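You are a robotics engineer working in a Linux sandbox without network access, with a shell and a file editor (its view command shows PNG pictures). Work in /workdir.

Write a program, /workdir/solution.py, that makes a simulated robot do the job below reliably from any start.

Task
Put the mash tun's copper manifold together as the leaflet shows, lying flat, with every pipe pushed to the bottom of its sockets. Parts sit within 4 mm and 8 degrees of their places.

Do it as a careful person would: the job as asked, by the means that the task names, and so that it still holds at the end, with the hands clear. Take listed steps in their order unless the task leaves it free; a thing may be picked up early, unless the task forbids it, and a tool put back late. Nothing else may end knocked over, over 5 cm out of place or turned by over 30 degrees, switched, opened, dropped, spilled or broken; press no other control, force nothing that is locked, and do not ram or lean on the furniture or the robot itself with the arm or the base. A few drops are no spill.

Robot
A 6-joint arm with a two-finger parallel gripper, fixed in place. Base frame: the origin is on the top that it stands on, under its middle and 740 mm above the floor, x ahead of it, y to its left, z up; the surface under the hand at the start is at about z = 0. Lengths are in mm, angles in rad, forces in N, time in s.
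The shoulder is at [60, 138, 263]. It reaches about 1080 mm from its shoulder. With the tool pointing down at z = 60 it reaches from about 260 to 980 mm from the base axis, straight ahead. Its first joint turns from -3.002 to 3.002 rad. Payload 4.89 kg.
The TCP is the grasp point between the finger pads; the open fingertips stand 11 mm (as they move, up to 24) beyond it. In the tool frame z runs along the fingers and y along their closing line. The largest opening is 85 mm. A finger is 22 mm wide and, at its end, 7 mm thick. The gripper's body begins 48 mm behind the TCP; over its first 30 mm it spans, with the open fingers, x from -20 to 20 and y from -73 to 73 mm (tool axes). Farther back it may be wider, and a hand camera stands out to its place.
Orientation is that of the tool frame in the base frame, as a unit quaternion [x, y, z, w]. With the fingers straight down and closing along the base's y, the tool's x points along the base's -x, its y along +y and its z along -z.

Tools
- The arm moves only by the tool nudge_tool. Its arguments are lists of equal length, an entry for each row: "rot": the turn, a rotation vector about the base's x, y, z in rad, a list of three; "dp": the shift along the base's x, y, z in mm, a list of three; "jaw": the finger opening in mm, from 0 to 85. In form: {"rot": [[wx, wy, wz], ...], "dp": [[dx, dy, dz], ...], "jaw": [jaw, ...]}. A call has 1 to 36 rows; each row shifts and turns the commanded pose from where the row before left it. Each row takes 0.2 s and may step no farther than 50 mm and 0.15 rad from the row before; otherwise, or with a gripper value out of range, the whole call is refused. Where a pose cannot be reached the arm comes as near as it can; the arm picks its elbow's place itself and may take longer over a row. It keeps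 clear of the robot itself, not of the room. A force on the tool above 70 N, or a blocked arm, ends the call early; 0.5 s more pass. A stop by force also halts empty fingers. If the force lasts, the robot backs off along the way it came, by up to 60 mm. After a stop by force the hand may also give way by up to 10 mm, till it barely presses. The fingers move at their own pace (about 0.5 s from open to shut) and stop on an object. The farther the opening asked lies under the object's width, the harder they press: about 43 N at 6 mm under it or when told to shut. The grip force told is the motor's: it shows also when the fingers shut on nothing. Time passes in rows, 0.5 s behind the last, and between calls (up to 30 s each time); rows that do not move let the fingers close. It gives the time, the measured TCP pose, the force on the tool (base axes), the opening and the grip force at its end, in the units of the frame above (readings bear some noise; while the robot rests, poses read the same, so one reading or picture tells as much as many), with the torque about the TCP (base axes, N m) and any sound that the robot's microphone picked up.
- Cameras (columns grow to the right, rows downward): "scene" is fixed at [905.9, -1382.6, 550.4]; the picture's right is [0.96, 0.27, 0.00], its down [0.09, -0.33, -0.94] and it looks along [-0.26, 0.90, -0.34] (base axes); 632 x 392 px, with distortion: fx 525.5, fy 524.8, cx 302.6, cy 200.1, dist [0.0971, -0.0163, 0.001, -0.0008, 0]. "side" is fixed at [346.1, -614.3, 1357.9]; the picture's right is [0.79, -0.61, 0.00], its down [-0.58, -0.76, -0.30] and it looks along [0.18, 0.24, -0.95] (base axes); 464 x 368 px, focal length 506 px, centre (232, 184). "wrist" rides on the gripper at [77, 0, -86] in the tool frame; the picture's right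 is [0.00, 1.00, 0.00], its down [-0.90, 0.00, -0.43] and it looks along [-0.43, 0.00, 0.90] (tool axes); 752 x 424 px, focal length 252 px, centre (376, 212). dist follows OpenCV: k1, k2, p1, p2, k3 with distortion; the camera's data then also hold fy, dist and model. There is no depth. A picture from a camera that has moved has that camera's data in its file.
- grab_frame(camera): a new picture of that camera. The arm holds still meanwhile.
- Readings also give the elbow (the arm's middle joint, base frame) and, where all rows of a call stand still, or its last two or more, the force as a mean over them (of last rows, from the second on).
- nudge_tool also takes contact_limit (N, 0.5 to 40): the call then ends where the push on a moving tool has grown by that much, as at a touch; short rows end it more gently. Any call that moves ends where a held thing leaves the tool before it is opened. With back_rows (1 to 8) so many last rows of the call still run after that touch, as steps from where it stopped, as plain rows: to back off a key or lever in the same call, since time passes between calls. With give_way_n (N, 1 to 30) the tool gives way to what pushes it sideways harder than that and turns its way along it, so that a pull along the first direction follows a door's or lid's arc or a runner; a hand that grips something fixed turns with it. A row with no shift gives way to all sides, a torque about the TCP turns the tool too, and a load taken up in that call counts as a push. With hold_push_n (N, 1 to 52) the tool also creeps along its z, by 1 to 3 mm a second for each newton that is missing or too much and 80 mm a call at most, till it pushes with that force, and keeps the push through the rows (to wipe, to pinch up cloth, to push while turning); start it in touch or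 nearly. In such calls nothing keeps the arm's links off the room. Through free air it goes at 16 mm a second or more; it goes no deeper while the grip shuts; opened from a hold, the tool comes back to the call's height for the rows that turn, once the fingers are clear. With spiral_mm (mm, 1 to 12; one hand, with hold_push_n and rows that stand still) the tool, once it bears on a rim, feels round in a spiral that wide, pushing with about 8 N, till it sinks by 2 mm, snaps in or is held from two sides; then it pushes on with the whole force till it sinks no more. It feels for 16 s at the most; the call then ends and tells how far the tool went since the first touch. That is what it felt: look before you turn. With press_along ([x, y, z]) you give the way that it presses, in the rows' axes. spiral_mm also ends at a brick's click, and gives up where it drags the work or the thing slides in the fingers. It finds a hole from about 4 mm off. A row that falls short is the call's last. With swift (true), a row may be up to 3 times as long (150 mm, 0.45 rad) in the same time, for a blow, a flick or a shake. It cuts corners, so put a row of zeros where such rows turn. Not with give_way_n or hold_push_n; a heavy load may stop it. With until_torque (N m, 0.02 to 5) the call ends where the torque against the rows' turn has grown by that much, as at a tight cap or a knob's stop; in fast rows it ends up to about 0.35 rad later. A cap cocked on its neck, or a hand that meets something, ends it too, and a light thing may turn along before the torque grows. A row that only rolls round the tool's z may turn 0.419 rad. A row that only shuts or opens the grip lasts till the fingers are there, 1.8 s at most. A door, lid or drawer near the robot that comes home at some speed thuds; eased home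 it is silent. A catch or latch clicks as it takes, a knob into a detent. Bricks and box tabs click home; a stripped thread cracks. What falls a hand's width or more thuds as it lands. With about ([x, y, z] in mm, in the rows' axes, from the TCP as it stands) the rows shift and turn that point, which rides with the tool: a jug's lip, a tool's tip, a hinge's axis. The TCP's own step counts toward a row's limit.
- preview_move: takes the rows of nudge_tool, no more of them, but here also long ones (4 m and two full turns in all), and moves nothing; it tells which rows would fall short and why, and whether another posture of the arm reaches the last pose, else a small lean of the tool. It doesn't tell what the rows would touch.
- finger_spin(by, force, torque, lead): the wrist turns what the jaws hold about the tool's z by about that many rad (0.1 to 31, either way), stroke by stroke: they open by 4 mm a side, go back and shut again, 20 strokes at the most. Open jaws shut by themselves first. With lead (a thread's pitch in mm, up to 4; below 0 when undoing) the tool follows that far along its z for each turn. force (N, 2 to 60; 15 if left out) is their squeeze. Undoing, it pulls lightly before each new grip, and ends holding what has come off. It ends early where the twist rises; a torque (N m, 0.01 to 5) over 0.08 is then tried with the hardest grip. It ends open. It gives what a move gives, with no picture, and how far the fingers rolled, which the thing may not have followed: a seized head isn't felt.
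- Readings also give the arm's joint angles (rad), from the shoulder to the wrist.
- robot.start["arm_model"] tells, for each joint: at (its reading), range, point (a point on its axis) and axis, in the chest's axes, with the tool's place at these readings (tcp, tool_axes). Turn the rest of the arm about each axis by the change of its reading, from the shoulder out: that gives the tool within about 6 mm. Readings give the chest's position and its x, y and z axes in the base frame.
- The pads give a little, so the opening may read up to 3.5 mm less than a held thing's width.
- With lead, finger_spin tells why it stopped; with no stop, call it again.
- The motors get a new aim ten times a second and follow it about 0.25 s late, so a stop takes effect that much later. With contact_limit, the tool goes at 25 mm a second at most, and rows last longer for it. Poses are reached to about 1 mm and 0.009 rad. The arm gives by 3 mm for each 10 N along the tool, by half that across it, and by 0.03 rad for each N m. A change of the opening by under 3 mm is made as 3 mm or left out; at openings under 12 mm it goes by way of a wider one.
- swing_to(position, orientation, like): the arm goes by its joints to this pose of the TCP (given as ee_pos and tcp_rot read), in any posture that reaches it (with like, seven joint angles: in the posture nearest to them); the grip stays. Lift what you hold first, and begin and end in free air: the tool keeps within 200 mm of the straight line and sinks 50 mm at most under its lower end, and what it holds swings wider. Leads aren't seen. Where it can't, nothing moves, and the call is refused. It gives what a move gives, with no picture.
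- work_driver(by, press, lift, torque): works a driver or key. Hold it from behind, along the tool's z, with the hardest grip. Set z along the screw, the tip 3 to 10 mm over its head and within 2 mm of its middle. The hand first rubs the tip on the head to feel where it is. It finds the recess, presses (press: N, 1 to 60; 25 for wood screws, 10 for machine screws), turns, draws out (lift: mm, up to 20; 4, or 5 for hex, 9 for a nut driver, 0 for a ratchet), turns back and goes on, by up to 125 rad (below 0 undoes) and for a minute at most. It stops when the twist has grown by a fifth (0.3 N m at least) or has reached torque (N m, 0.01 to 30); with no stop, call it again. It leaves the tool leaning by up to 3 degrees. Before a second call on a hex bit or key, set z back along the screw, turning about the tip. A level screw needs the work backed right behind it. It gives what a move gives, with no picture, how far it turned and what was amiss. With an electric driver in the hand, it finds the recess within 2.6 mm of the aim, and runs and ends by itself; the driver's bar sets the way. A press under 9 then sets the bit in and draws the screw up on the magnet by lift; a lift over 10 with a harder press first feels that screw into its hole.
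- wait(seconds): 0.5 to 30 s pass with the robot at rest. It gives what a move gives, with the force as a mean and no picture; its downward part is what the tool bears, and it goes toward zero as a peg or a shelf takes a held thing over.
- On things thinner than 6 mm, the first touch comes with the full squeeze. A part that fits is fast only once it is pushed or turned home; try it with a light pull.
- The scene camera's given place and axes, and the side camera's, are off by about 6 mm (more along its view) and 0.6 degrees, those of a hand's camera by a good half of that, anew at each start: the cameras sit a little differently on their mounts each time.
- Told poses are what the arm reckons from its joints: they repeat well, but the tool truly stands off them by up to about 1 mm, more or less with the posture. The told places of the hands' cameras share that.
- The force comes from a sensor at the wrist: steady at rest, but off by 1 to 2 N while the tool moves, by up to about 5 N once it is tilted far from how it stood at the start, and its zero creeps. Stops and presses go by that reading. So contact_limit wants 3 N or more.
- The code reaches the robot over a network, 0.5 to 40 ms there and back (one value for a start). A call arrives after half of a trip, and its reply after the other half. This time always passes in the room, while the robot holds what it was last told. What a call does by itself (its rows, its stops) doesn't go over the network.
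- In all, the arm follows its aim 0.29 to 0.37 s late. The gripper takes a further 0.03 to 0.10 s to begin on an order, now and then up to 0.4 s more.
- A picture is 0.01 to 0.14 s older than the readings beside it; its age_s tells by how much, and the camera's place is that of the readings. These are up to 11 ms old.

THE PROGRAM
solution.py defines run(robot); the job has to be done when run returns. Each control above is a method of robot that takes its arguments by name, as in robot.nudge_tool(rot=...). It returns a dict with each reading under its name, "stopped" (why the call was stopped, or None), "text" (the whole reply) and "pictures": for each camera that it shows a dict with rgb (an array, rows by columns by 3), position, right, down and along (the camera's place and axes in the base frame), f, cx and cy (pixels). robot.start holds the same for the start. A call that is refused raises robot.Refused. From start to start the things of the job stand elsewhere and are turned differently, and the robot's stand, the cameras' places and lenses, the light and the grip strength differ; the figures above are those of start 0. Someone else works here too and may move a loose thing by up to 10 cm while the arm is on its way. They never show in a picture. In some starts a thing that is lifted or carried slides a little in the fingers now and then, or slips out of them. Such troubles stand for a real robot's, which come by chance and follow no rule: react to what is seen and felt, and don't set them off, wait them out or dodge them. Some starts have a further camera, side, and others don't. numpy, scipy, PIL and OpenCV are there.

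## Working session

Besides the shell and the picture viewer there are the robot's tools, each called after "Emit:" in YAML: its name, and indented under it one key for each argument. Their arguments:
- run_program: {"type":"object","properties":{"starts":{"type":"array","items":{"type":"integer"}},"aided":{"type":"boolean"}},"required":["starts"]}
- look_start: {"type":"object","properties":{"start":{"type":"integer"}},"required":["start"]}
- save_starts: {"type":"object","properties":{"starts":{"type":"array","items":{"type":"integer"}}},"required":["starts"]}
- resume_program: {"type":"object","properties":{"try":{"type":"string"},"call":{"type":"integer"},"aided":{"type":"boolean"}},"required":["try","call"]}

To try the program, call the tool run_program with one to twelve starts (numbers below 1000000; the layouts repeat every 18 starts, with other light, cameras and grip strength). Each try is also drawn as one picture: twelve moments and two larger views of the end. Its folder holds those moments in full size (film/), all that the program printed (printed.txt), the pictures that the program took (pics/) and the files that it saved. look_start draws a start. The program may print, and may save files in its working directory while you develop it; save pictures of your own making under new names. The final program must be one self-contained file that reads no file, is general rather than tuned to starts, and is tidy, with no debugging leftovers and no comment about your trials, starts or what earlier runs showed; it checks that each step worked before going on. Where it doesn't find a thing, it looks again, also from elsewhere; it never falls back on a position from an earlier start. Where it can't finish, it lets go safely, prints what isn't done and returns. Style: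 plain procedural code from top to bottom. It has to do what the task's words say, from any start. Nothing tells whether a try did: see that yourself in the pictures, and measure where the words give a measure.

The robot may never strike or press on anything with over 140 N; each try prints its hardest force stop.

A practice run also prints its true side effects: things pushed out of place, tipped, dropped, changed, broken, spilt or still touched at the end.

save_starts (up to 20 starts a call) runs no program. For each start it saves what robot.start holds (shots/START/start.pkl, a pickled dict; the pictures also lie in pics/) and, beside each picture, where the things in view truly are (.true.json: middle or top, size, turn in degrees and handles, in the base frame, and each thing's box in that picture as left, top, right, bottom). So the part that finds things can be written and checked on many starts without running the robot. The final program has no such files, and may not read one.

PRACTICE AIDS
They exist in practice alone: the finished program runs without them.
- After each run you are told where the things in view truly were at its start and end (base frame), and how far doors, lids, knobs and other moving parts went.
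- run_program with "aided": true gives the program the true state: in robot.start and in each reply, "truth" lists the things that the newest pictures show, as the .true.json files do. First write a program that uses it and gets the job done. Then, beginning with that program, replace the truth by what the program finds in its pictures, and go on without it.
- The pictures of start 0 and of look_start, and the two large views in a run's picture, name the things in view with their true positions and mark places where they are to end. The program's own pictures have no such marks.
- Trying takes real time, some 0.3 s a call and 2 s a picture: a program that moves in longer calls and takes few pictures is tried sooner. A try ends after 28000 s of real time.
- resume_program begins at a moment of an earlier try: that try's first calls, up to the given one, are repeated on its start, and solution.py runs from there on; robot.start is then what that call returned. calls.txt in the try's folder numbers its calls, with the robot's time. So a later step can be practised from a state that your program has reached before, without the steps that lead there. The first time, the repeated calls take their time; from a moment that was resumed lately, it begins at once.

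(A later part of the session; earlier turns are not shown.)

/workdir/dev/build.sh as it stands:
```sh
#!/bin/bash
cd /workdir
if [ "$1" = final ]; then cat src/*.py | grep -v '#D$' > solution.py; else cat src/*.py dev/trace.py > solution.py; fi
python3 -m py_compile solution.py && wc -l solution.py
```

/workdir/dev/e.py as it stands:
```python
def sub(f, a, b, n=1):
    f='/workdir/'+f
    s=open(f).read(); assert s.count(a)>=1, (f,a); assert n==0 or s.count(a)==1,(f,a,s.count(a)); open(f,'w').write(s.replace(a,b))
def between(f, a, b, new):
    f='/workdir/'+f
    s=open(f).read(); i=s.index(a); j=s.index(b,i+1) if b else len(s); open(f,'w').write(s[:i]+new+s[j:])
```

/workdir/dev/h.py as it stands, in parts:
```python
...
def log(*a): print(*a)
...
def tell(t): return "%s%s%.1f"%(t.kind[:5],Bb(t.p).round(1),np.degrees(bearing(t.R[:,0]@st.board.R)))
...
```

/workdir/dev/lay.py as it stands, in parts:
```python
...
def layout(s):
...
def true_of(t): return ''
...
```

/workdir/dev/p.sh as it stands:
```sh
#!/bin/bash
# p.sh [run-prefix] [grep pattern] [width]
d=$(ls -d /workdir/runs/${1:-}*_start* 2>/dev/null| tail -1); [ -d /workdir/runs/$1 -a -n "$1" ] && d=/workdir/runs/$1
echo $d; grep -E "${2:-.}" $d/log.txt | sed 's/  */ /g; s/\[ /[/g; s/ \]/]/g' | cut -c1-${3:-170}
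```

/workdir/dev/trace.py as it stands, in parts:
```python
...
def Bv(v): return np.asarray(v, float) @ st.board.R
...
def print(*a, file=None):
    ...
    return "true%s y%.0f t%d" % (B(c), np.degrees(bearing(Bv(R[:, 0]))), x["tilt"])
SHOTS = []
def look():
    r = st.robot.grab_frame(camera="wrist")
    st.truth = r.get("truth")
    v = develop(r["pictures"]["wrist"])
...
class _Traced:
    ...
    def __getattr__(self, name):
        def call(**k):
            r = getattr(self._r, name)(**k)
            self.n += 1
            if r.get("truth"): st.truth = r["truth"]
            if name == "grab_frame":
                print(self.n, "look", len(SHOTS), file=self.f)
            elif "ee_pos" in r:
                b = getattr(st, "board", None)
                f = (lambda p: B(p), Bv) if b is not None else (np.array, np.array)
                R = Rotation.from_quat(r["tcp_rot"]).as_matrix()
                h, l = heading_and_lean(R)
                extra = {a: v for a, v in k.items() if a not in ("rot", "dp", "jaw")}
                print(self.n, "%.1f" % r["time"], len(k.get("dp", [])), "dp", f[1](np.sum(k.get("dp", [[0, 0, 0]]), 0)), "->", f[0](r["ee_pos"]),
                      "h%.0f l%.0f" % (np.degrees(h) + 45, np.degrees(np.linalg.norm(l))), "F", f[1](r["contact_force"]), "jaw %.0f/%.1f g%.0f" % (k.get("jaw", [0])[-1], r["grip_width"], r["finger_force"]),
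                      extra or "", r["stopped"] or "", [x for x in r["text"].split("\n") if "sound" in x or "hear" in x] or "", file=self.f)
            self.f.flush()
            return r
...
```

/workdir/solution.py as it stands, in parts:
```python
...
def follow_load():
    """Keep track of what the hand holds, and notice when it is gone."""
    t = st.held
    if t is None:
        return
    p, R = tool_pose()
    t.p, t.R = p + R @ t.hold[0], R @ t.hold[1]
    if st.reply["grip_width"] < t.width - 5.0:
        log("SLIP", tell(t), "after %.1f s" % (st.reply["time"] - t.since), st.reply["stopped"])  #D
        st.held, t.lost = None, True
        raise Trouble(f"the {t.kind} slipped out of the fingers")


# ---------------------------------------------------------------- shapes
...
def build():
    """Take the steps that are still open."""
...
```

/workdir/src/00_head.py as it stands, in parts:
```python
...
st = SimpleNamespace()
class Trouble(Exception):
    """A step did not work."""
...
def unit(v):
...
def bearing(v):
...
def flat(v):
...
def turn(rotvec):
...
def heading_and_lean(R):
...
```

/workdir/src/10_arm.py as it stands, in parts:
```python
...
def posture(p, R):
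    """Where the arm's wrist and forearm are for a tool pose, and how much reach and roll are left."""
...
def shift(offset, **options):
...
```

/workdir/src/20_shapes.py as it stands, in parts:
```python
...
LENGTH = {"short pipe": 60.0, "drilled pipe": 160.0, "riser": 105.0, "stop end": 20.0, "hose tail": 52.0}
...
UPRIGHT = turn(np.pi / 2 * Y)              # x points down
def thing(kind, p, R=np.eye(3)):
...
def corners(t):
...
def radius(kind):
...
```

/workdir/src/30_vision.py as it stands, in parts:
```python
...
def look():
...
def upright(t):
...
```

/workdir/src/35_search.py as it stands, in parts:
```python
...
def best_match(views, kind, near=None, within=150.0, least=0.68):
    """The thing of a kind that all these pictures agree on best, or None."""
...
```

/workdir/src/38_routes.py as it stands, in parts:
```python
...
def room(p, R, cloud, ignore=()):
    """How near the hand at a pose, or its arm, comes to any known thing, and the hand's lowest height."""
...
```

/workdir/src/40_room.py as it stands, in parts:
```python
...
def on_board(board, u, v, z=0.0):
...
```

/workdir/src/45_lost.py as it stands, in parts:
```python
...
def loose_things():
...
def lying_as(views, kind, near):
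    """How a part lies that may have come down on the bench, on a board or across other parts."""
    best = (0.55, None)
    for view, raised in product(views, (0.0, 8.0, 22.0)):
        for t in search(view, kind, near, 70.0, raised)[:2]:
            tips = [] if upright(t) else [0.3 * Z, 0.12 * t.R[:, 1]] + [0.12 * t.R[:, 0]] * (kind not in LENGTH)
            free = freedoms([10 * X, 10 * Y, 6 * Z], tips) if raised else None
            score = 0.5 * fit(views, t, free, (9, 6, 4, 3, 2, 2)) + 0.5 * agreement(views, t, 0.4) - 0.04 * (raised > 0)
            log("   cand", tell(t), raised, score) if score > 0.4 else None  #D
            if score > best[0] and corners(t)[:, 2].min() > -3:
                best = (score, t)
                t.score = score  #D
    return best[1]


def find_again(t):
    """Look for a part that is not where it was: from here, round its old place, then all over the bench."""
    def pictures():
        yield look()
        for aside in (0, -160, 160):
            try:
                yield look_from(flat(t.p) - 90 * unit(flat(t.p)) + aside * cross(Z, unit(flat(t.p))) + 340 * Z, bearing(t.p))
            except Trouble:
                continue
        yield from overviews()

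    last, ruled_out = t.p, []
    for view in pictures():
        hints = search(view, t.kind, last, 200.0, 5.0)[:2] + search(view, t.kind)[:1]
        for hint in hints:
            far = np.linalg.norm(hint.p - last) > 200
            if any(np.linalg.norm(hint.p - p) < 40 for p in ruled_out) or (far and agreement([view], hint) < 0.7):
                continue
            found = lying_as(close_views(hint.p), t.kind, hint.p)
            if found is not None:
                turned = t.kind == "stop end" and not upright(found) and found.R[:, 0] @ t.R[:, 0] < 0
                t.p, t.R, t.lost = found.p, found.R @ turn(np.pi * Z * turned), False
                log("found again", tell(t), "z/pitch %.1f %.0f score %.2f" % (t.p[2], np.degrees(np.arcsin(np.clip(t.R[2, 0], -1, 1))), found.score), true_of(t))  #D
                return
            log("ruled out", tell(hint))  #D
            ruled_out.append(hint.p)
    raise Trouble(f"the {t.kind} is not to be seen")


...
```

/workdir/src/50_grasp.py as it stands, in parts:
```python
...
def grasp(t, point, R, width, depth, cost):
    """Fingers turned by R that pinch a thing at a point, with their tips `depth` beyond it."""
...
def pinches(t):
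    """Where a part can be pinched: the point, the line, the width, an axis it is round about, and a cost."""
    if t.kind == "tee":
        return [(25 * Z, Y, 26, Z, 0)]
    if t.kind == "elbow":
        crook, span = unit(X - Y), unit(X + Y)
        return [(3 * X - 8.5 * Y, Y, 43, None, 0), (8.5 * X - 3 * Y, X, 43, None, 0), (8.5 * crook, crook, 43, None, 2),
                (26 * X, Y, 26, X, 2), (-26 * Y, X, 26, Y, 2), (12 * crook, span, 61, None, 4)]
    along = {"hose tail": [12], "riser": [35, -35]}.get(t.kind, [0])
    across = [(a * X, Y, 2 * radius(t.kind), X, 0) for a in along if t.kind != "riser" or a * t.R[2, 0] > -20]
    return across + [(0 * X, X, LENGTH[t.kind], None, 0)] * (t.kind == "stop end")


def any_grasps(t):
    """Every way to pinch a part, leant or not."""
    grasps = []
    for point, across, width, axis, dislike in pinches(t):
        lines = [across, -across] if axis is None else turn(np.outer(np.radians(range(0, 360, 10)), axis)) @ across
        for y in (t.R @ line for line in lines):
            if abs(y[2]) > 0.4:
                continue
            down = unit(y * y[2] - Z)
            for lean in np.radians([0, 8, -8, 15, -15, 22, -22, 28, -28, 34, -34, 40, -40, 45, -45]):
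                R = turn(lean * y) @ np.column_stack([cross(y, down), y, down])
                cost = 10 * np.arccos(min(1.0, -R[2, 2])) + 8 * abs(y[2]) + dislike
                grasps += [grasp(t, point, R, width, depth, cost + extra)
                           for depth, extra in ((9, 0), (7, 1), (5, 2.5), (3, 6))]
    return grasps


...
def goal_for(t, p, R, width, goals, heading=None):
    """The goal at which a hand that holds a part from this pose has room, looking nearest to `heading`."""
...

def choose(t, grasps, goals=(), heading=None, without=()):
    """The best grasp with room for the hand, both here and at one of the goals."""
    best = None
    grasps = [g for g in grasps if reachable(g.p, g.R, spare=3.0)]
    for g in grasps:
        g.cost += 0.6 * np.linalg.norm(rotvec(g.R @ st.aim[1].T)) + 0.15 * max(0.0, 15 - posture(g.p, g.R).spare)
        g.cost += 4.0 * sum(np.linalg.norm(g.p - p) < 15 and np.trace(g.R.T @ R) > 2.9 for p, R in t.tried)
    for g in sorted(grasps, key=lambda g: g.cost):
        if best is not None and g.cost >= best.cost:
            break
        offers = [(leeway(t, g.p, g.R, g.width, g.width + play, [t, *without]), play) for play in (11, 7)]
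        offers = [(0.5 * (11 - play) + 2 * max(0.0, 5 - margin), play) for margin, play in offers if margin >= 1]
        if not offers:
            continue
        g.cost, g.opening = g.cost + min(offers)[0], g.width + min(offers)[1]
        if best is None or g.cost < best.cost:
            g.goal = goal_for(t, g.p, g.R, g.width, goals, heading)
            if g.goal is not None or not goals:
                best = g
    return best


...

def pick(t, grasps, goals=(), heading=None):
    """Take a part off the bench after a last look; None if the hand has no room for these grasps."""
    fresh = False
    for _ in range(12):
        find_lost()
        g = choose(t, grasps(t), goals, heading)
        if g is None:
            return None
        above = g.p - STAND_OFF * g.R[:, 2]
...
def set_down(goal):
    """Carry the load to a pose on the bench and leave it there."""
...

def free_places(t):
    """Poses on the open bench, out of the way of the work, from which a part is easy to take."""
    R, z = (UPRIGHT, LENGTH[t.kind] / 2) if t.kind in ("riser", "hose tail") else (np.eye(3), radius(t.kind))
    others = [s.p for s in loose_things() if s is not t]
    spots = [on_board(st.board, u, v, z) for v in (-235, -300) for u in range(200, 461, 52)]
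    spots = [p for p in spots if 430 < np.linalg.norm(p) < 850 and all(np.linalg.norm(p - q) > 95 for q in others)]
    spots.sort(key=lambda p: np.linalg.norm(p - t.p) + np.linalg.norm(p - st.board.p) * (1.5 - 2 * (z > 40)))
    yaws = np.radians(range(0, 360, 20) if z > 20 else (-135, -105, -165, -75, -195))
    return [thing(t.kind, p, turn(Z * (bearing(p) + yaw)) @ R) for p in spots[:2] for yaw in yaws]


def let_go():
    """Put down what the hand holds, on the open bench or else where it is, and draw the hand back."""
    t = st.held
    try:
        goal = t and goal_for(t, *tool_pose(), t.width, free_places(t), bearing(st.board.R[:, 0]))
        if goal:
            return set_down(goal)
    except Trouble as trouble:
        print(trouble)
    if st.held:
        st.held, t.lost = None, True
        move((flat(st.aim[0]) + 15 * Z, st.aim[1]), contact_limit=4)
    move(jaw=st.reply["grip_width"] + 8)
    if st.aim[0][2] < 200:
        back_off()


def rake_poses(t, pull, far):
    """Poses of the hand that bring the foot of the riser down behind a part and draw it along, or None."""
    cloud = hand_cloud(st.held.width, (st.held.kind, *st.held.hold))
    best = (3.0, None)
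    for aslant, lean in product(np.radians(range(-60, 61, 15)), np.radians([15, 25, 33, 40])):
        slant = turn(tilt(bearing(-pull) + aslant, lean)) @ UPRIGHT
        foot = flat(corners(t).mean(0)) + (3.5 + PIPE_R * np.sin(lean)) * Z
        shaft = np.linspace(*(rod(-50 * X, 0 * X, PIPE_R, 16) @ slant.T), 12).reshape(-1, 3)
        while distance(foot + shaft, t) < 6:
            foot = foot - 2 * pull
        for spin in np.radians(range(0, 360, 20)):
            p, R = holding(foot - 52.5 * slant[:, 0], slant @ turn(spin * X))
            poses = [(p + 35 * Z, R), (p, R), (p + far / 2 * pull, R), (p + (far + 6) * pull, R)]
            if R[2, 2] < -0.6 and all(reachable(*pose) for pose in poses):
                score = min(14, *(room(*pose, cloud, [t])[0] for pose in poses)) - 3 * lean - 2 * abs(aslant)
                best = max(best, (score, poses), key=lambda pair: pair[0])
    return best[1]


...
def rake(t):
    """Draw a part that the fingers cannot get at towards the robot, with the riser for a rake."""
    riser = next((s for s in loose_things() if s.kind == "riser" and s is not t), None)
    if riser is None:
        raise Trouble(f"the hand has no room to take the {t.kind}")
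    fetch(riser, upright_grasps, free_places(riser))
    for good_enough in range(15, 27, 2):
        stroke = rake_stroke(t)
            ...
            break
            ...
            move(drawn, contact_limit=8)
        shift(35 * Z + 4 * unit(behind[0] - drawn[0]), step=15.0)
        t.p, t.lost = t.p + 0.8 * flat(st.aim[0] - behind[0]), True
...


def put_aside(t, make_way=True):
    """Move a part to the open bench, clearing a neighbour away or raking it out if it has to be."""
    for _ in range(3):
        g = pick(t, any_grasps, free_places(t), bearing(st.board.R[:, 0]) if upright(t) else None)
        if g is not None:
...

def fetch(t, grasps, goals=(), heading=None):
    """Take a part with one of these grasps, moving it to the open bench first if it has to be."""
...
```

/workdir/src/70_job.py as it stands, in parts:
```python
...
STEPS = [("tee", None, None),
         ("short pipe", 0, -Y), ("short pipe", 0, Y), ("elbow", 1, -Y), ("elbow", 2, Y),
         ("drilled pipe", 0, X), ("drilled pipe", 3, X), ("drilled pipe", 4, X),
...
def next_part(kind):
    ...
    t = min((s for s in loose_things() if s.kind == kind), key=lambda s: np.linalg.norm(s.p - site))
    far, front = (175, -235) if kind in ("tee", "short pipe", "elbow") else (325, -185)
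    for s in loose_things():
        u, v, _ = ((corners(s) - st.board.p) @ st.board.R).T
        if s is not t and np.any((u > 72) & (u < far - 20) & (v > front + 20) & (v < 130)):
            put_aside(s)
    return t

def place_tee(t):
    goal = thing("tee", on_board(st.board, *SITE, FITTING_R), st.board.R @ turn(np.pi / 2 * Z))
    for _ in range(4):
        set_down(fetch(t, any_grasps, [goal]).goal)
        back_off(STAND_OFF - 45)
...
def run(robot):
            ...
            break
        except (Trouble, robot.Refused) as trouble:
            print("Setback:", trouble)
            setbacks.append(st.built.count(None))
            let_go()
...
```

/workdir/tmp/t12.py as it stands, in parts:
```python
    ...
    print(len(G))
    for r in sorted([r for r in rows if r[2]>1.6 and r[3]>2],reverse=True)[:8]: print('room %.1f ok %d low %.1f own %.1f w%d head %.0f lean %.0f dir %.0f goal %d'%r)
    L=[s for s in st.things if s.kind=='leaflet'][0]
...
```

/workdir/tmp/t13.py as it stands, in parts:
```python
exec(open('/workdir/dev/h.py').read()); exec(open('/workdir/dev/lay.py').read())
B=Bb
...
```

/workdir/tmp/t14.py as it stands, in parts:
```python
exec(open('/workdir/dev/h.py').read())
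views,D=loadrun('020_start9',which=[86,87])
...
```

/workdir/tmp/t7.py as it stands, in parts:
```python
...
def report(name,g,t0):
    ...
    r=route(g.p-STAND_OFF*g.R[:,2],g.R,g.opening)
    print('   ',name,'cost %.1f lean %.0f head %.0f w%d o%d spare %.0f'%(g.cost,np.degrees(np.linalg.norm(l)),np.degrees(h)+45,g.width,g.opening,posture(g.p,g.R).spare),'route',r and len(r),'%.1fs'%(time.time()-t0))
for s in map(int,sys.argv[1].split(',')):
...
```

```bash
cd /workdir; dev/p.sh 021_start17 "stroke|found|ruled|cand|PRINT|SLIP|riser|missed" 190; dev/p.sh 021_start1 "stroke|found|ruled|cand|PRINT|SLIP|riser|missed|see" 170
```

```text
/workdir/runs/021_start17
185.9 #147/34 see riser[497.7 63.7 58.5]45.0 0.72/0.84/-0.3 true[496.9 61.7 59.] y-0 t0 lean 8 cost 1.5
192.6 #151/34 stroke -89.44 65 [480.2 181.4 96.]
219.0 #161/37 cand elbow[489.4 131.1 13.]152.1 0.00 0.86
219.0 #161/37 cand elbow[489.9 131.6 12.1]151.2 8.00 0.87
219.0 #161/37 cand elbow[489.9 131.6 12.2]151.2 22.00 0.86
219.0 #161/37 cand elbow[489.4 131.1 13.]152.1 0.00 0.86
219.0 #161/37 cand elbow[489.9 131.6 12.1]151.2 8.00 0.87
219.0 #161/37 cand elbow[489.8 131.6 12.2]151.1 22.00 0.86
219.0 #161/37 found again elbow[489.9 131.6 12.1]151.2 z/pitch 12.1 -3 score 0.87 true[489.8 130.1 13.] y152 t0
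219.0 #161/37 stroke -106.86 20 [496.7 155.9 105.3]
241.9 #171/40 SLIP riser[460.9 25.7 238.9]24.0 after 50.5 s stopped in row 7: the held thing left the tool; the commanded pose is now the measured one
244.9 #174/41 cand elbow[484.1 113.9 13.]150.1 0.00 0.90
244.9 #174/41 cand elbow[484.4 114.5 12.5]149.2 8.00 0.86
244.9 #174/41 cand elbow[484.3 114.4 12.8]149.2 22.00 0.86
244.9 #174/41 cand elbow[484.1 113.9 13.]150.1 0.00 0.90
244.9 #174/41 cand elbow[484.4 114.5 12.5]149.2 8.00 0.86
244.9 #174/41 cand elbow[484.3 114.4 12.8]149.2 22.00 0.86
244.9 #174/41 found again elbow[484.1 113.9 13.]150.1 z/pitch 13.0 0 score 0.90 true[484.7 113.8 13.] y151 t0
254.3 #183/45 cand riser[743.6 -331.3 11.]47.2 0.00 0.93
254.3 #183/45 cand riser[743.8 -331.2 10.9]46.8 8.00 0.90
254.3 #183/45 cand riser[743.6 -331.2 11.1]46.8 22.00 0.90
254.3 #183/45 cand riser[743.6 -331.3 11.]47.2 0.00 0.93
254.3 #183/45 cand riser[743.8 -331.2 10.9]46.8 8.00 0.90
254.3 #183/45 cand riser[743.6 -331.2 11.1]46.8 22.00 0.90
254.3 #183/45 found again riser[743.6 -331.3 11.]47.2 z/pitch 11.0 0 score 0.93 true[744.2 -331.6 11.] y137 t90
329.0 #227/53 SLIP drill[216.3 -34.3 27.]180.0 after 6.1 s stopped in row 21: the held thing left the tool; the commanded pose is now the measured one
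329.0 #227/53 PRINT Setback: the drilled pipe slipped out of the fingers
346.5 #241/59 cand drill[215.5 -38. 11.]-178.8 0.00 0.93
346.5 #241/59 cand drill[215.3 -38. 10.1]-178.8 8.00 0.91
346.5 #241/59 cand drill[215.5 -38. 11.]-178.8 0.00 0.93
346.5 #241/59 cand drill[215.6 -38. 10.1]-178.8 8.00 0.89
346.5 #241/59 found again drill[215.5 -38. 11.]-178.8 z/pitch 11.0 0 score 0.93 true[216.8 -38.6 11.] y91 t90
480.6 #340/73 SLIP stop [201. -235. 44.5]-124.9 after 6.4 s stopped in row 25: the held thing left the tool; the commanded pose is now the measured one
480.6 #340/73 PRINT Setback: the stop end slipped out of the fingers
502.3 #354/79 cand stop [184.8 -236.4 13.]51.2 0.00 0.81
502.3 #354/79 cand stop [184.7 -236.1 10.]45.0 0.00 0.57
502.3 #354/79 cand stop [185.3 -236.3 11.8]137.3 8.00 0.68
502.3 #354/79 cand stop [184.5 -236.6 12.]45.0 8.00 0.55
502.3 #354/79 cand stop [184.2 -238. 17.4]132.8 22.00 0.53
502.3 #354/79 cand stop [184.1 -237.9 17.4]45.0 22.00 0.48
502.3 #354/79 cand stop [184.8 -236.4 13.]51.2 0.00 0.81
502.3 #354/79 cand stop [184.7 -236.1 10.]45.0 0.00 0.57
502.3 #354/79 cand stop [184.7 -236.5 13.5]51.5 8.00 0.80
502.3 #354/79 cand stop [184.5 -236.6 12.]45.0 8.00 0.54
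502.3 #354/79 cand stop [184.7 -236.5 13.5]-128.8 22.00 0.79
502.3 #354/79 cand stop [184.5 -236.7 12.7]45.0 22.00 0.53
502.3 #354/79 found again stop [184.8 -236.4 13.]-128.8 z/pitch 13.0 0 score 0.81 true[184.9 -237.3 14.] y141 t90
595.7 #426/91 PRINT Setback: the hand has no room to take the riser
614.2 #439/97 PRINT Setback: the hand has no room to take the riser
632.7 #452/103 PRINT Setback: the hand has no room to take the riser
651.2 #465/109 PRINT Setback: the hand has no room to take the riser
669.8 #478/115 PRINT Setback: the hand has no room to take the riser
671.0 #479/115 PRINT Not done. Not fitted: riser, hose tail - out of place: none
/workdir/runs/021_start1
 27.5 #17/7 see tee[142.3 -77.1 13.]-173.3 0.91/0.93/-0.1 true[141.9 -78. 13.5] y-173 t0 lean 0 cost 0.1
 46.8 #31/10 see short[405.3 12.5 17.]-0.1 0.97/0.92/-0.5 true[404.7 12.9 17.] y90 t90 lean 0 cost -2.1
 74.4 #55/15 see short[405.4 62.3 17.]-0.0 0.99/0.95/-0.5 true[404.8 62.4 17.] y90 t90 lean 0 cost -1.8
101.7 #79/20 see riser[497. 61.8 58.5]44.9 1.00/0.69/-0.6 true[496.7 62.3 59.] y-0 t0 lean 15 cost 3.2
108.3 #83/20 stroke -88.97 65 [484.9 197.6 89.1]
124.7 #92/23 cand elbow[488.6 160. 13.]19.0 0.00 0.91
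124.7 #92/23 cand elbow[488.7 160. 13.2]19.6 8.00 0.87
124.7 #92/23 cand elbow[488.6 159.9 13.4]19.7 22.00 0.86
124.7 #92/23 cand elbow[488.6 160. 13.]19.0 0.00 0.91
124.7 #92/23 cand elbow[488.7 160. 13.2]19.6 8.00 0.87
124.7 #92/23 cand elbow[488.6 159.9 13.4]19.6 22.00 0.86
124.7 #92/23 found again elbow[488.6 160. 13.]19.0 z/pitch 13.0 0 score 0.91 true[488.1 160.2 13.] y19 t0
124.7 #92/23 stroke -121.79 35 [495.1 163.3 99.5]
140.0 #101/26 cand elbow[488. 142.4 13.]-1.0 0.00 0.90
140.0 #101/26 cand elbow[488.4 142.6 12.3]-0.7 8.00 0.87
140.0 #101/26 cand elbow[488.2 142.5 12.6]-0.6 22.00 0.87
140.0 #101/26 cand elbow[488. 142.4 13.]-1.0 0.00 0.90
140.0 #101/26 cand elbow[488.4 142.6 12.3]-0.7 8.00 0.86
140.0 #101/26 cand elbow[488.2 142.5 12.5]-0.6 22.00 0.87
140.0 #101/26 found again elbow[488. 142.4 13.]-1.0 z/pitch 13.0 0 score 0.90 true[487. 143.1 13.] y-1 t0
140.0 #101/26 stroke -137.62 20 [503.5 155.2 104.1]
150.7 #110/29 cand elbow[487.5 136.4 13.]-17.0 0.00 0.88
150.7 #110/29 cand elbow[488.3 137.2 11.6]-20.5 8.00 0.83
150.7 #110/29 cand elbow[488. 136.8 12.]-17.2 22.00 0.84
150.7 #110/29 cand elbow[487.5 136.4 13.]-17.0 0.00 0.88
150.7 #110/29 cand elbow[488.3 137.2 11.6]-20.5 8.00 0.83
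150.7 #110/29 cand elbow[488.1 137. 11.9]-20.4 22.00 0.82
150.7 #110/29 found again elbow[487.5 136.4 13.]-17.0 z/pitch 13.0 0 score 0.88 true[486.9 136.5 13.] y-17 t0
163.9 #119/31 see elbow[488.9 138.7 13.]-22.0 0.64/0.83/-0.4 true[486.9 136.5 13.] y-17 t0 lean 28 cost 12.7
186.5 #132/33 see elbow[196.9 -296.4 13.]-126.7 0.98/0.92/-0.3 true[197.1 -296.3 13.] y-127 t0 lean 0 cost -2.5
216.3 #156/38 see elbow[573.1 -75.1 13.]-105.6 0.90/0.93/-0.4 true[573.4 -74.6 13.] y-105 t0 lean 22 cost 8.3
235.9 #169/40 see elbow[198.3 -299. 13.]-130.6 0.95/0.92/-0.4 true[197.8 -299.1 13.] y-130 t0 lean 0 cost -3.2
263.2 #192/45 see hose [237.5 -167.5 26.]44.9 0.90/0.86/-0.3 true[236.9 -167.2 26.] y35 t0 lean 0 cost 0.1
282.0 #204/47 see drill[49.8 0.3 17.]90.0 0.97/0.97/-0.4 true[49. -0.2 17.] y-0 t90 lean 0 cost 1.7
310.3 #226/50 see drill[-0.8 0.6 17.]89.9 0.99/0.97/-0.4 true[-1.2 0.6 17.] y-0 t90 lean 0 cost -1.8
338.6 #248/53 see drill[-50.3 0.3 17.]89.9 0.99/0.97/-0.4 true[-50.7 0.7 17.] y-0 t90 lean 0 cost -1.8
365.3 #270/56 see stop [50.5 -120.9 19.]89.8 0.84/0.87/0.1 true[49.6 -121.1 19.] y-0 t90 lean 0 cost 0.7
```

View /workdir/runs/021_start17/film.png

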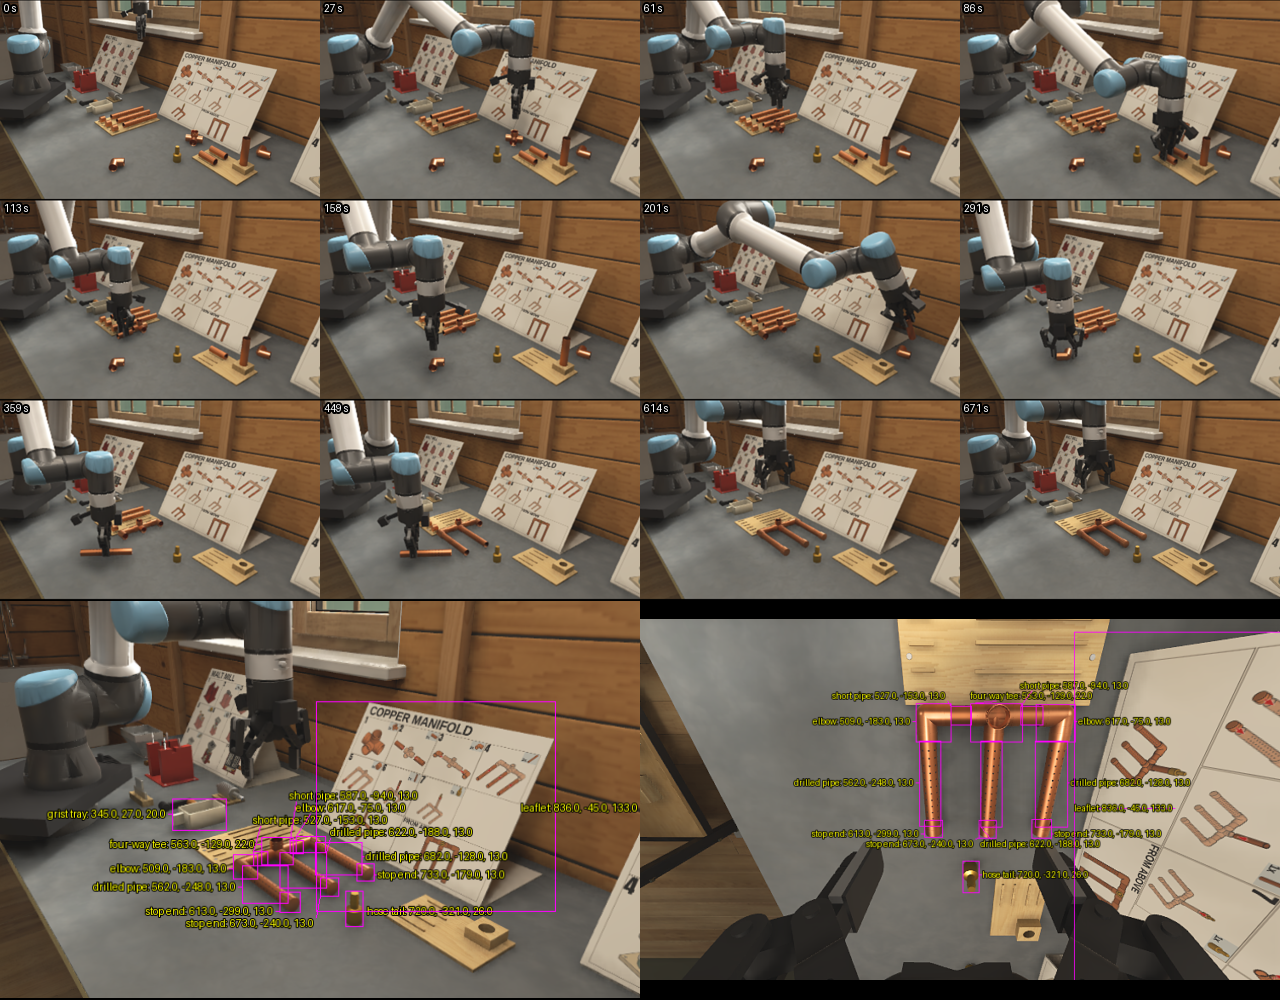

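```bash
cd /workdir && cat > tmp/ed.py <<'E'
exec(open('/workdir/dev/e.py').read())
f='src/50_grasp.py'
between(f,'def free_places(t):','def let_go():','''def in_the_way(t, prongs=True):
    """Whether a part lies where the hand needs room to build the back of the manifold, or its prongs."""
    u, v, _ = ((corners(t) - st.board.p) @ st.board.R).T
    return np.any((u > 72) & (v < 130) & ((u < 155) & (v > -215) | prongs & (u < 305) & (v > -165)))


def free_places(t, standing=True):
    """Poses on the open bench, out of the way of the work, from which a part is easy to take."""
    standing = standing and t.kind in ("riser", "hose tail")
    R, z = (UPRIGHT, LENGTH[t.kind] / 2) if standing else (np.eye(3), radius(t.kind))
    liked = on_board(st.board, 400 if standing else 200, -235)

    def cost(p):
        crowding = sum(max(0.0, 120 - np.linalg.norm(flat(p - s.p))) for s in loose_things() if s is not t)
        return np.linalg.norm(p - liked) + 0.3 * np.linalg.norm(p - t.p) + 5 * crowding

    spots = [on_board(st.board, u, v, z) for v in (-235, -285, -335) for u in range(50, 501, 50)]
    spots = sorted((p for p in spots if 430 < np.linalg.norm(p) < 880), key=cost)
    yaws = np.radians(range(0, 360, 20) if standing else (-135, -105, -165, -75, -195))
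    places = [thing(t.kind, p, turn(Z * (bearing(p) + yaw)) @ R) for p in spots[:6] for yaw in yaws]
    return [place for place in places if not in_the_way(place)][:2 * len(yaws)]


''')
sub(f,'''                score = min(14, *(room(*pose, cloud, [t])[0] for pose in poses)) - 3 * lean - 2 * abs(aslant)
                best = max(best, (score, poses), key=lambda pair: pair[0])''','''                margin = min(14, *(room(*pose, cloud, [t])[0] for pose in poses))
                score = margin - 3 * lean - 2 * abs(aslant) + 4 * min(0.0, R[:, 0] @ pull + 0.4)
                if margin > 5 and score > best[0]:
                    best = (score, poses)''')
sub(f,'''    best = (3.0, None)
    for aslant''','''    best = (-np.inf, None)
    for aslant''')
between(f,'        shift(35 * Z + 4','def fetch(','''        shift(28 * Z + 8 * unit(behind[0] - drawn[0]), step=15.0)
        t.p, t.lost = t.p + 0.8 * flat(st.aim[0] - behind[0]), True
        found = best_match([look()], t.kind, t.p, 70.0, least=0.6)
        t.lost = False
        log("raked", found and tell(found), found and found.score, true_of(t))  #D
        if found is None:
            break
        t.p, t.R = found.p, found.R
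        g = choose(t, any_grasps(t), free_places(t, standing=False))
        if g is not None and g.cost < good_enough:
            break
    let_go()
    t.lost = True


def put_aside(t, make_way=True):
    """Move a part to the open bench, clearing a neighbour away or raking it out if it has to be."""
    for _ in range(3):
        for standing in (True, False):
            g = pick(t, any_grasps, free_places(t, standing), bearing(st.board.R[:, 0]) if upright(t) else None)
            if g is not None:
                return set_down(g.goal)
        if not make_way:
            break
        near = [s for s in loose_things() if s is not t and np.linalg.norm(flat(s.p - t.p)) < 220]
        blocker = next((s for s in near if choose(t, any_grasps(t), free_places(t, False), without=[s])), None)
        if blocker is None:
            rake(t)
        else:
            put_aside(blocker, make_way=False)
    raise Trouble(f"the hand has no room to take the {t.kind}")


''')
sub(f,'def choose(t, grasps, goals=(), heading','def choose(t, grasps, goals=None, heading')
sub(f,'''            g.goal = goal_for(t, g.p, g.R, g.width, goals, heading)
            if g.goal is not None or not goals:''','''            g.goal = goal_for(t, g.p, g.R, g.width, goals or [], heading)
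            if g.goal is not None or goals is None:''')
sub(f,'def pick(t, grasps, goals=(), heading','def pick(t, grasps, goals=None, heading')
sub(f,'def fetch(t, grasps, goals=(), heading','def fetch(t, grasps, goals=None, heading')
sub(f,'''    for _ in range(3):
        g = pick(t, grasps, goals, heading)''','''    for _ in range(4):
        g = pick(t, grasps, goals, heading)''')
sub(f,'''(t.kind == "stop end")

''','''(t.kind in ("stop end", "short pipe"))

''')
sub(f,'''[(0 * X, X, LENGTH[t.kind], None, 0)] *''','''[(0 * X, X, LENGTH[t.kind], None, 0.5)] *''')
between('src/70_job.py','    far, front = ','    return t','''    for s in loose_things():
        if s is not t and in_the_way(s, prongs=kind not in ("tee", "short pipe", "elbow")):
            put_aside(s)
''')
sub('src/70_job.py','''        except (Trouble, robot.Refused) as trouble:
            print("Setback:", trouble)
''','''        except Exception as trouble:
            print("Setback:", trouble)
            log(__import__("traceback").format_exc()) if not isinstance(trouble, Trouble) else None  #D
''')
sub('src/45_lost.py','''            log("   cand", tell(t), raised, score) if score > 0.4 else None  #D
''','''            st.top = max(getattr(st, "top", 0), score)  #D
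''')
sub('src/45_lost.py','''    best = (0.55, None)
''','''    best = (0.55, None)
    st.top = 0.0  #D
''')
sub('src/45_lost.py','log("ruled out", tell(hint))','log("ruled out", tell(hint), st.top)')
sub('src/45_lost.py','- 0.04 * (raised > 0)','- 0.06 * (raised > 0)')
E
python3 tmp/ed.py; dev/build.sh; cat > tmp/t15.py <<'E'
exec(open('/workdir/dev/h.py').read()); exec(open('/workdir/dev/lay.py').read())
B=Bb
def report(name,g,t0):
    if g is None: print('   ',name,'NONE','%.1fs'%(time.time()-t0)); return
    h,l=heading_and_lean(g.R); R2=g.goal.R@t.R.T@g.R; h2,l2=heading_and_lean(R2)
    print('   ',name,'cost %.1f lean %.0f head %.0f w%d o%d spare %.0f'%(g.cost,np.degrees(np.linalg.norm(l)),np.degrees(h)+45,g.width,g.opening,posture(g.p,g.R).spare),'->',B(g.goal.p).round(),'lean %.0f dir %.0f'%(np.degrees(np.linalg.norm(l2)),np.degrees(bearing(R2[:,2]))+45),'%.1fs'%(time.time()-t0))
layout(17)
for s in st.things:
    if s.kind in('tee','elbow','short pipe'): s.lost=True
for kind in ('riser','hose tail'):
  t=[r for r in st.things if r.kind==kind][0]; old=t.p,t.R
  for u,v,y in ((744,-331,47),(300,-200,0),(300,-200,90),(300,-200,180),(200,-235,-130),(600,-100,100),(100,-300,10)):
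    t.p=on_board(st.board,u,v,radius(kind)); t.R=st.board.R@turn(Z*np.radians(y))
    for standing in (True,False):
        t0=time.time(); g=choose(t,any_grasps(t),free_places(t,standing)); report(tell(t)+str(standing),g,t0)
        if g: break
  t.p,t.R=old
E
python3 tmp/t15.py
```

```text
1588 solution.py
    riser[ 744. -331.   11.]47.0True NONE 0.1s
    riser[ 744. -331.   11.]47.0False NONE 0.1s
    riser[ 300. -200.   11.]-0.0True NONE 0.7s
    riser[ 300. -200.   11.]-0.0False cost 2.5 lean 0 head 0 w22 o33 spare 235 -> [ 150. -335.   11.] lean 0 dir 45 0.2s
    riser[ 300. -200.   11.]90.0True NONE 1.2s
    riser[ 300. -200.   11.]90.0False cost 2.5 lean 0 head 90 w22 o33 spare 264 -> [ 150. -335.   11.] lean 0 dir 45 0.2s
    riser[ 300. -200.   11.]180.0True NONE 0.7s
    riser[ 300. -200.   11.]180.0False cost 2.5 lean 0 head 0 w22 o33 spare 306 -> [ 100. -235.   11.] lean 0 dir 87 0.2s
    riser[ 200. -235.   11.]-130.0True NONE 1.1s
    riser[ 200. -235.   11.]-130.0False cost 2.1 lean 0 head 50 w22 o33 spare 276 -> [ 100. -235.   11.] lean 0 dir 87 0.2s
    riser[ 600. -100.   11.]100.0True NONE 0.2s
    riser[ 600. -100.   11.]100.0False cost 19.8 lean 20 head 100 w22 o33 spare 35 -> [ 100. -235.   11.] lean 20 dir 87 0.2s
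    riser[ 100. -300.   11.]10.0True NONE 1.1s
    riser[ 100. -300.   11.]10.0False cost 2.4 lean 0 head 10 w22 o33 spare 232 -> [ 100. -285.   11.] lean 0 dir 45 0.2s
    hose [ 744. -331.   13.]47.0True NONE 0.0s
    hose [ 744. -331.   13.]47.0False NONE 0.0s
    hose [ 300. -200.   13.]-0.0True cost 15.7 lean 40 head 0 w26 o37 spare 250 -> [ 400. -235.   26.] lean 50 dir -112 0.5s
    hose [ 300. -200.   13.]90.0True cost 15.7 lean 40 head 90 w26 o37 spare 272 -> [ 400. -235.   26.] lean 50 dir -112 0.9s
    hose [ 300. -200.   13.]180.0True cost 18.2 lean 45 head 0 w26 o37 spare 66 -> [ 400. -235.   26.] lean 45 dir -112 0.5s
    hose [ 200. -235.   13.]-130.0True cost 16.9 lean 40 head -130 w26 o37 spare 238 -> [ 400. -235.   26.] lean 50 dir -112 0.9s
    hose [ 600. -100.   13.]100.0True NONE 0.1s
    hose [ 600. -100.   13.]100.0False cost 15.8 lean 20 head 100 w26 o37 spare 37 -> [ 100. -235.   13.] lean 20 dir 117 0.1s
    hose [ 100. -300.   13.]10.0True NONE 0.9s
    hose [ 100. -300.   13.]10.0False cost 1.4 lean 0 head 10 w26 o37 spare 209 -> [ 100. -285.   13.] lean 0 dir 45 0.1s
```

```bash
cd /workdir && cat > tmp/ed.py <<'E'
exec(open('/workdir/dev/e.py').read())
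f='src/50_grasp.py'
sub(f,'''                grasps += [grasp(t, point, R, width, depth, cost + extra)
                           for depth, extra in ((9, 0), (7, 1), (5, 2.5), (3, 6))]
''','''                for depth in (9, 7, 5, 3, 1):
                    bite = depth + 7 * abs(np.sin(lean))
                    if bite >= 3:
                        shallow = np.interp(bite, [3, 5, 7, 9, 14], [6, 2.5, 1, 0, -0.5])
                        grasps.append(grasp(t, point, R, width, depth, cost + shallow))
''')
sub('src/45_lost.py','''                turned = t.kind == "stop end" and not upright(found) and found.R[:, 0] @ t.R[:, 0] < 0
''','''                facing = {"stop end": t.R[:, 0], "riser": found.p}.get(t.kind)
                turned = facing is not None and not upright(found) and found.R[:, 0] @ facing < 0
''')
E
python3 tmp/ed.py; dev/build.sh; python3 tmp/t15.py
```

```text
1592 solution.py
    riser[ 744. -331.   11.]47.0True NONE 0.1s
    riser[ 744. -331.   11.]47.0False NONE 0.1s
    riser[ 300. -200.   11.]-0.0True cost 13.2 lean 40 head 0 w22 o33 spare 271 -> [ 400. -235.   52.] lean 50 dir -112 0.9s
    riser[ 300. -200.   11.]90.0True cost 13.2 lean 40 head 90 w22 o33 spare 274 -> [ 400. -235.   52.] lean 50 dir -112 1.5s
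    riser[ 300. -200.   11.]180.0True cost 13.2 lean 40 head 0 w22 o33 spare 111 -> [ 400. -235.   52.] lean 50 dir -112 0.9s
    riser[ 200. -235.   11.]-130.0True cost 13.0 lean 40 head 50 w22 o33 spare 256 -> [ 400. -235.   52.] lean 50 dir -112 1.8s
    riser[ 600. -100.   11.]100.0True NONE 0.2s
    riser[ 600. -100.   11.]100.0False cost 19.8 lean 20 head 100 w22 o33 spare 35 -> [ 100. -235.   11.] lean 20 dir 87 0.2s
    riser[ 100. -300.   11.]10.0True cost 13.2 lean 40 head 10 w22 o33 spare 65 -> [ 400. -235.   52.] lean 50 dir -112 1.3s
    hose [ 744. -331.   13.]47.0True NONE 0.0s
    hose [ 744. -331.   13.]47.0False NONE 0.0s
    hose [ 300. -200.   13.]-0.0True cost 9.7 lean 40 head 0 w26 o37 spare 249 -> [ 400. -235.   26.] lean 50 dir -112 0.5s
    hose [ 300. -200.   13.]90.0True cost 9.7 lean 40 head 90 w26 o37 spare 272 -> [ 400. -235.   26.] lean 50 dir -112 0.8s
    hose [ 300. -200.   13.]180.0True cost 10.3 lean 45 head 0 w26 o37 spare 65 -> [ 400. -235.   26.] lean 45 dir -112 0.5s
    hose [ 200. -235.   13.]-130.0True cost 10.1 lean 45 head 50 w26 o37 spare 217 -> [ 400. -235.   26.] lean 45 dir -112 0.9s
    hose [ 600. -100.   13.]100.0True NONE 0.1s
    hose [ 600. -100.   13.]100.0False cost 15.8 lean 20 head 100 w26 o37 spare 37 -> [ 100. -235.   13.] lean 20 dir 117 0.1s
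    hose [ 100. -300.   13.]10.0True cost 18.8 lean 41 head 6 w26 o37 spare 54 -> [ 400. -235.   26.] lean 50 dir -102 1.1s
```

```bash
cd /workdir && cat > tmp/ed.py <<'E'
exec(open('/workdir/dev/e.py').read())
sub('dev/trace.py','''            r = getattr(self._r, name)(**k)
''','''            t = st.held
            if name == "nudge_tool" and t is not None and len(k["dp"]) > 6 and "contact_limit" not in k and not hasattr(t, "dropped") and _rng.random() < DROP.get(t.kind, DROP.get("*", 0)):
                t.dropped, n = True, int(_rng.integers(1, len(k["dp"]) - 2))
                k = dict(rot=k["rot"][:n + 2], dp=k["dp"][:n + 2], jaw=k["jaw"][:n] + [min(85, t.width + 14)] * 2)
                r = self._r.nudge_tool(**k); self.n += 1
                log("DROP", t.kind, B(r["ee_pos"]), "v", Bv(k["dp"][n]) * 5)
                k = dict(rot=[[0, 0, 0]], dp=[[0, 0, 0]], jaw=[st.jaw])
                r = dict(self._r.nudge_tool(**k), stopped="dropped")
            else:
                r = getattr(self._r, name)(**k)
''')
sub('dev/trace.py','SHOTS = []\n','SHOTS = []\n_rng = np.random.default_rng()\nDROP = {}\n')
E
python3 tmp/ed.py; cat > dev/build.sh <<'E'
#!/bin/bash
# build.sh [final | '{"*":0.4}']
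cd /workdir
if [ "$1" = final ]; then cat src/*.py | grep -v '#D$' > solution.py; else cat src/*.py dev/trace.py > solution.py; [ -n "$1" ] && echo "DROP = $1" >> solution.py; fi
python3 -m py_compile solution.py && wc -l solution.py
E
dev/build.sh '{"*":0.6,"riser":1,"hose tail":1}'
```

```text
1604 solution.py
```

Emit:
run_program:
  starts: [3,6]
  aided: true

```text
start 3: the program ran to its end; ended at 205 s after 141 calls; force stops 0; side effects: none; picture: runs/022_start3/film.png
truly, at the start (base frame, mm): four-way tee middle [587.0, -218.0, 22.0], turned -27.0 degrees; drilled pipe middle [450.0, -37.0, 17.0], turned -45.0 degrees; stop end middle [364.0, -123.0, 19.0], turned -45.0 degrees; drilled pipe middle [485.0, -72.0, 17.0], turned -45.0 degrees; stop end middle [400.0, -159.0, 19.0], turned -45.0 degrees; drilled pipe middle [521.0, -108.0, 17.0], turned -45.0 degrees; stop end middle [435.0, -194.0, 19.0], turned -45.0 degrees; short pipe middle [781.0, -350.0, 17.0], turned 45.0 degrees; elbow middle [708.0, -519.0, 13.0], turned 63.0 degrees; short pipe middle [816.0, -315.0, 17.0], turned 45.0 degrees; elbow middle [618.0, -320.0, 13.0], turned 96.0 degrees; riser pipe middle [881.0, -380.0, 59.0], turned -45.0 degrees; hose tail middle [748.0, -449.0, 26.0], turned -153.0 degrees; leaflet middle [748.0, -54.0, 133.0], turned -44.0 degrees; grist tray middle [309.0, -9.0, 20.0], turned -45.0 degrees
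truly, at the end (base frame, mm): four-way tee middle [530.0, -171.0, 22.0], turned 45.0 degrees; drilled pipe middle [450.0, -37.0, 17.0], turned -45.0 degrees; stop end middle [364.0, -123.0, 19.0], turned -45.0 degrees; drilled pipe middle [485.0, -72.0, 17.0], turned -45.0 degrees; stop end middle [400.0, -159.0, 19.0], turned -45.0 degrees; drilled pipe middle [521.0, -108.0, 17.0], turned -45.0 degrees; stop end middle [434.0, -194.0, 19.0], turned -45.0 degrees; short pipe middle [479.0, -217.0, 11.0], turned 149.0 degrees; elbow middle [708.0, -519.0, 13.0], turned 63.0 degrees; short pipe middle [816.0, -315.0, 17.0], turned 45.0 degrees; elbow middle [618.0, -320.0, 13.0], turned 96.0 degrees; riser pipe middle [881.0, -380.0, 59.0], turned -45.0 degrees; hose tail middle [748.0, -449.0, 26.0], turned -153.0 degrees; grist tray middle [309.0, -9.0, 20.0], turned -45.0 degrees; leaflet middle [748.0, -54.0, 133.0], turned -44.0 degrees; crank middle [241.0, 63.0, 11.0], turned 45.0 degrees
Setback: the tee slipped out of the fingers
Setback: the short pipe slipped out of the fingers
Setback: there is no clear way for the hand
there is no clear way for the hand
Setback: there is no clear way for the hand
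there is no clear way for the hand
Setback: there is no clear way for the hand
there is no clear way for the hand
Setback: there is no clear way for the hand
there is no clear way for the hand
Not done. Not fitted: short pipe, short pipe, elbow, elbow, drilled pipe, drilled pipe, drilled pipe, stop end, stop end, stop end, riser, hose tail - out of place: none

start 6: the program ran to its end; ended at 1128 s after 785 calls; force stops 0; side effects: none; picture: runs/022_start6/film.png
truly, at the start (base frame, mm): four-way tee middle [760.0, -235.0, 22.0], turned -35.0 degrees; drilled pipe middle [485.0, -2.0, 17.0], turned -45.0 degrees; stop end middle [400.0, -88.0, 19.0], turned -45.0 degrees; drilled pipe middle [521.0, -37.0, 17.0], turned -45.0 degrees; stop end middle [435.0, -124.0, 19.0], turned -45.0 degrees; drilled pipe middle [556.0, -72.0, 17.0], turned -45.0 degrees; stop end middle [470.0, -159.0, 19.0], turned -45.0 degrees; short pipe middle [816.0, -315.0, 17.0], turned 45.0 degrees; elbow middle [555.0, -159.0, 13.0], turned -35.0 degrees; short pipe middle [852.0, -280.0, 17.0], turned 45.0 degrees; elbow middle [789.0, -452.0, 13.0], turned 137.0 degrees; riser pipe middle [916.0, -345.0, 59.0], turned -45.0 degrees; hose tail middle [616.0, -339.0, 26.0], turned 54.0 degrees; fluted roller middle [379.0, 180.0, 23.0], turned -135.0 degrees; grist tray middle [345.0, 27.0, 20.0], turned -45.0 degrees; crank middle [277.0, 98.0, 11.0], turned 45.0 degrees
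truly, at the end (base frame, mm): four-way tee middle [561.0, -132.0, 22.0], turned 45.0 degrees; drilled pipe middle [681.0, -132.0, 13.0], turned -135.0 degrees; stop end middle [732.0, -184.0, 13.0], turned -135.0 degrees; drilled pipe middle [562.0, -249.0, 13.0], turned -133.0 degrees; stop end middle [615.0, -298.0, 13.0], turned 47.0 degrees; drilled pipe middle [620.0, -190.0, 13.0], turned 46.0 degrees; stop end middle [672.0, -241.0, 13.0], turned 46.0 degrees; short pipe middle [524.0, -156.0, 13.0], turned -45.0 degrees; elbow middle [507.0, -186.0, 13.0], turned 45.0 degrees; short pipe middle [585.0, -96.0, 13.0], turned 135.0 degrees; elbow middle [615.0, -78.0, 13.0], turned -135.0 degrees; riser pipe middle [555.0, -126.0, 78.0], turned -84.0 degrees; hose tail middle [554.0, -126.0, 138.0], turned -111.0 degrees; leaflet middle [790.0, -5.0, 133.0], turned -45.0 degrees; grist tray middle [345.0, 27.0, 20.0], turned -45.0 degrees
Setback: the elbow slipped out of the fingers
Setback: the tee slipped out of the fingers
Setback: the short pipe slipped out of the fingers
Setback: the elbow slipped out of the fingers
Setback: the hose tail slipped out of the fingers
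Setback: the drilled pipe slipped out of the fingers
Setback: the stop end slipped out of the fingers
Setback: the riser slipped out of the fingers
Setback: the stop end slipped out of the fingers
Setback: the stop end will not go onto the drilled pipe
Setback: the hose tail slipped out of the fingers
Not done. Not fitted: none - out of place: stop end
```

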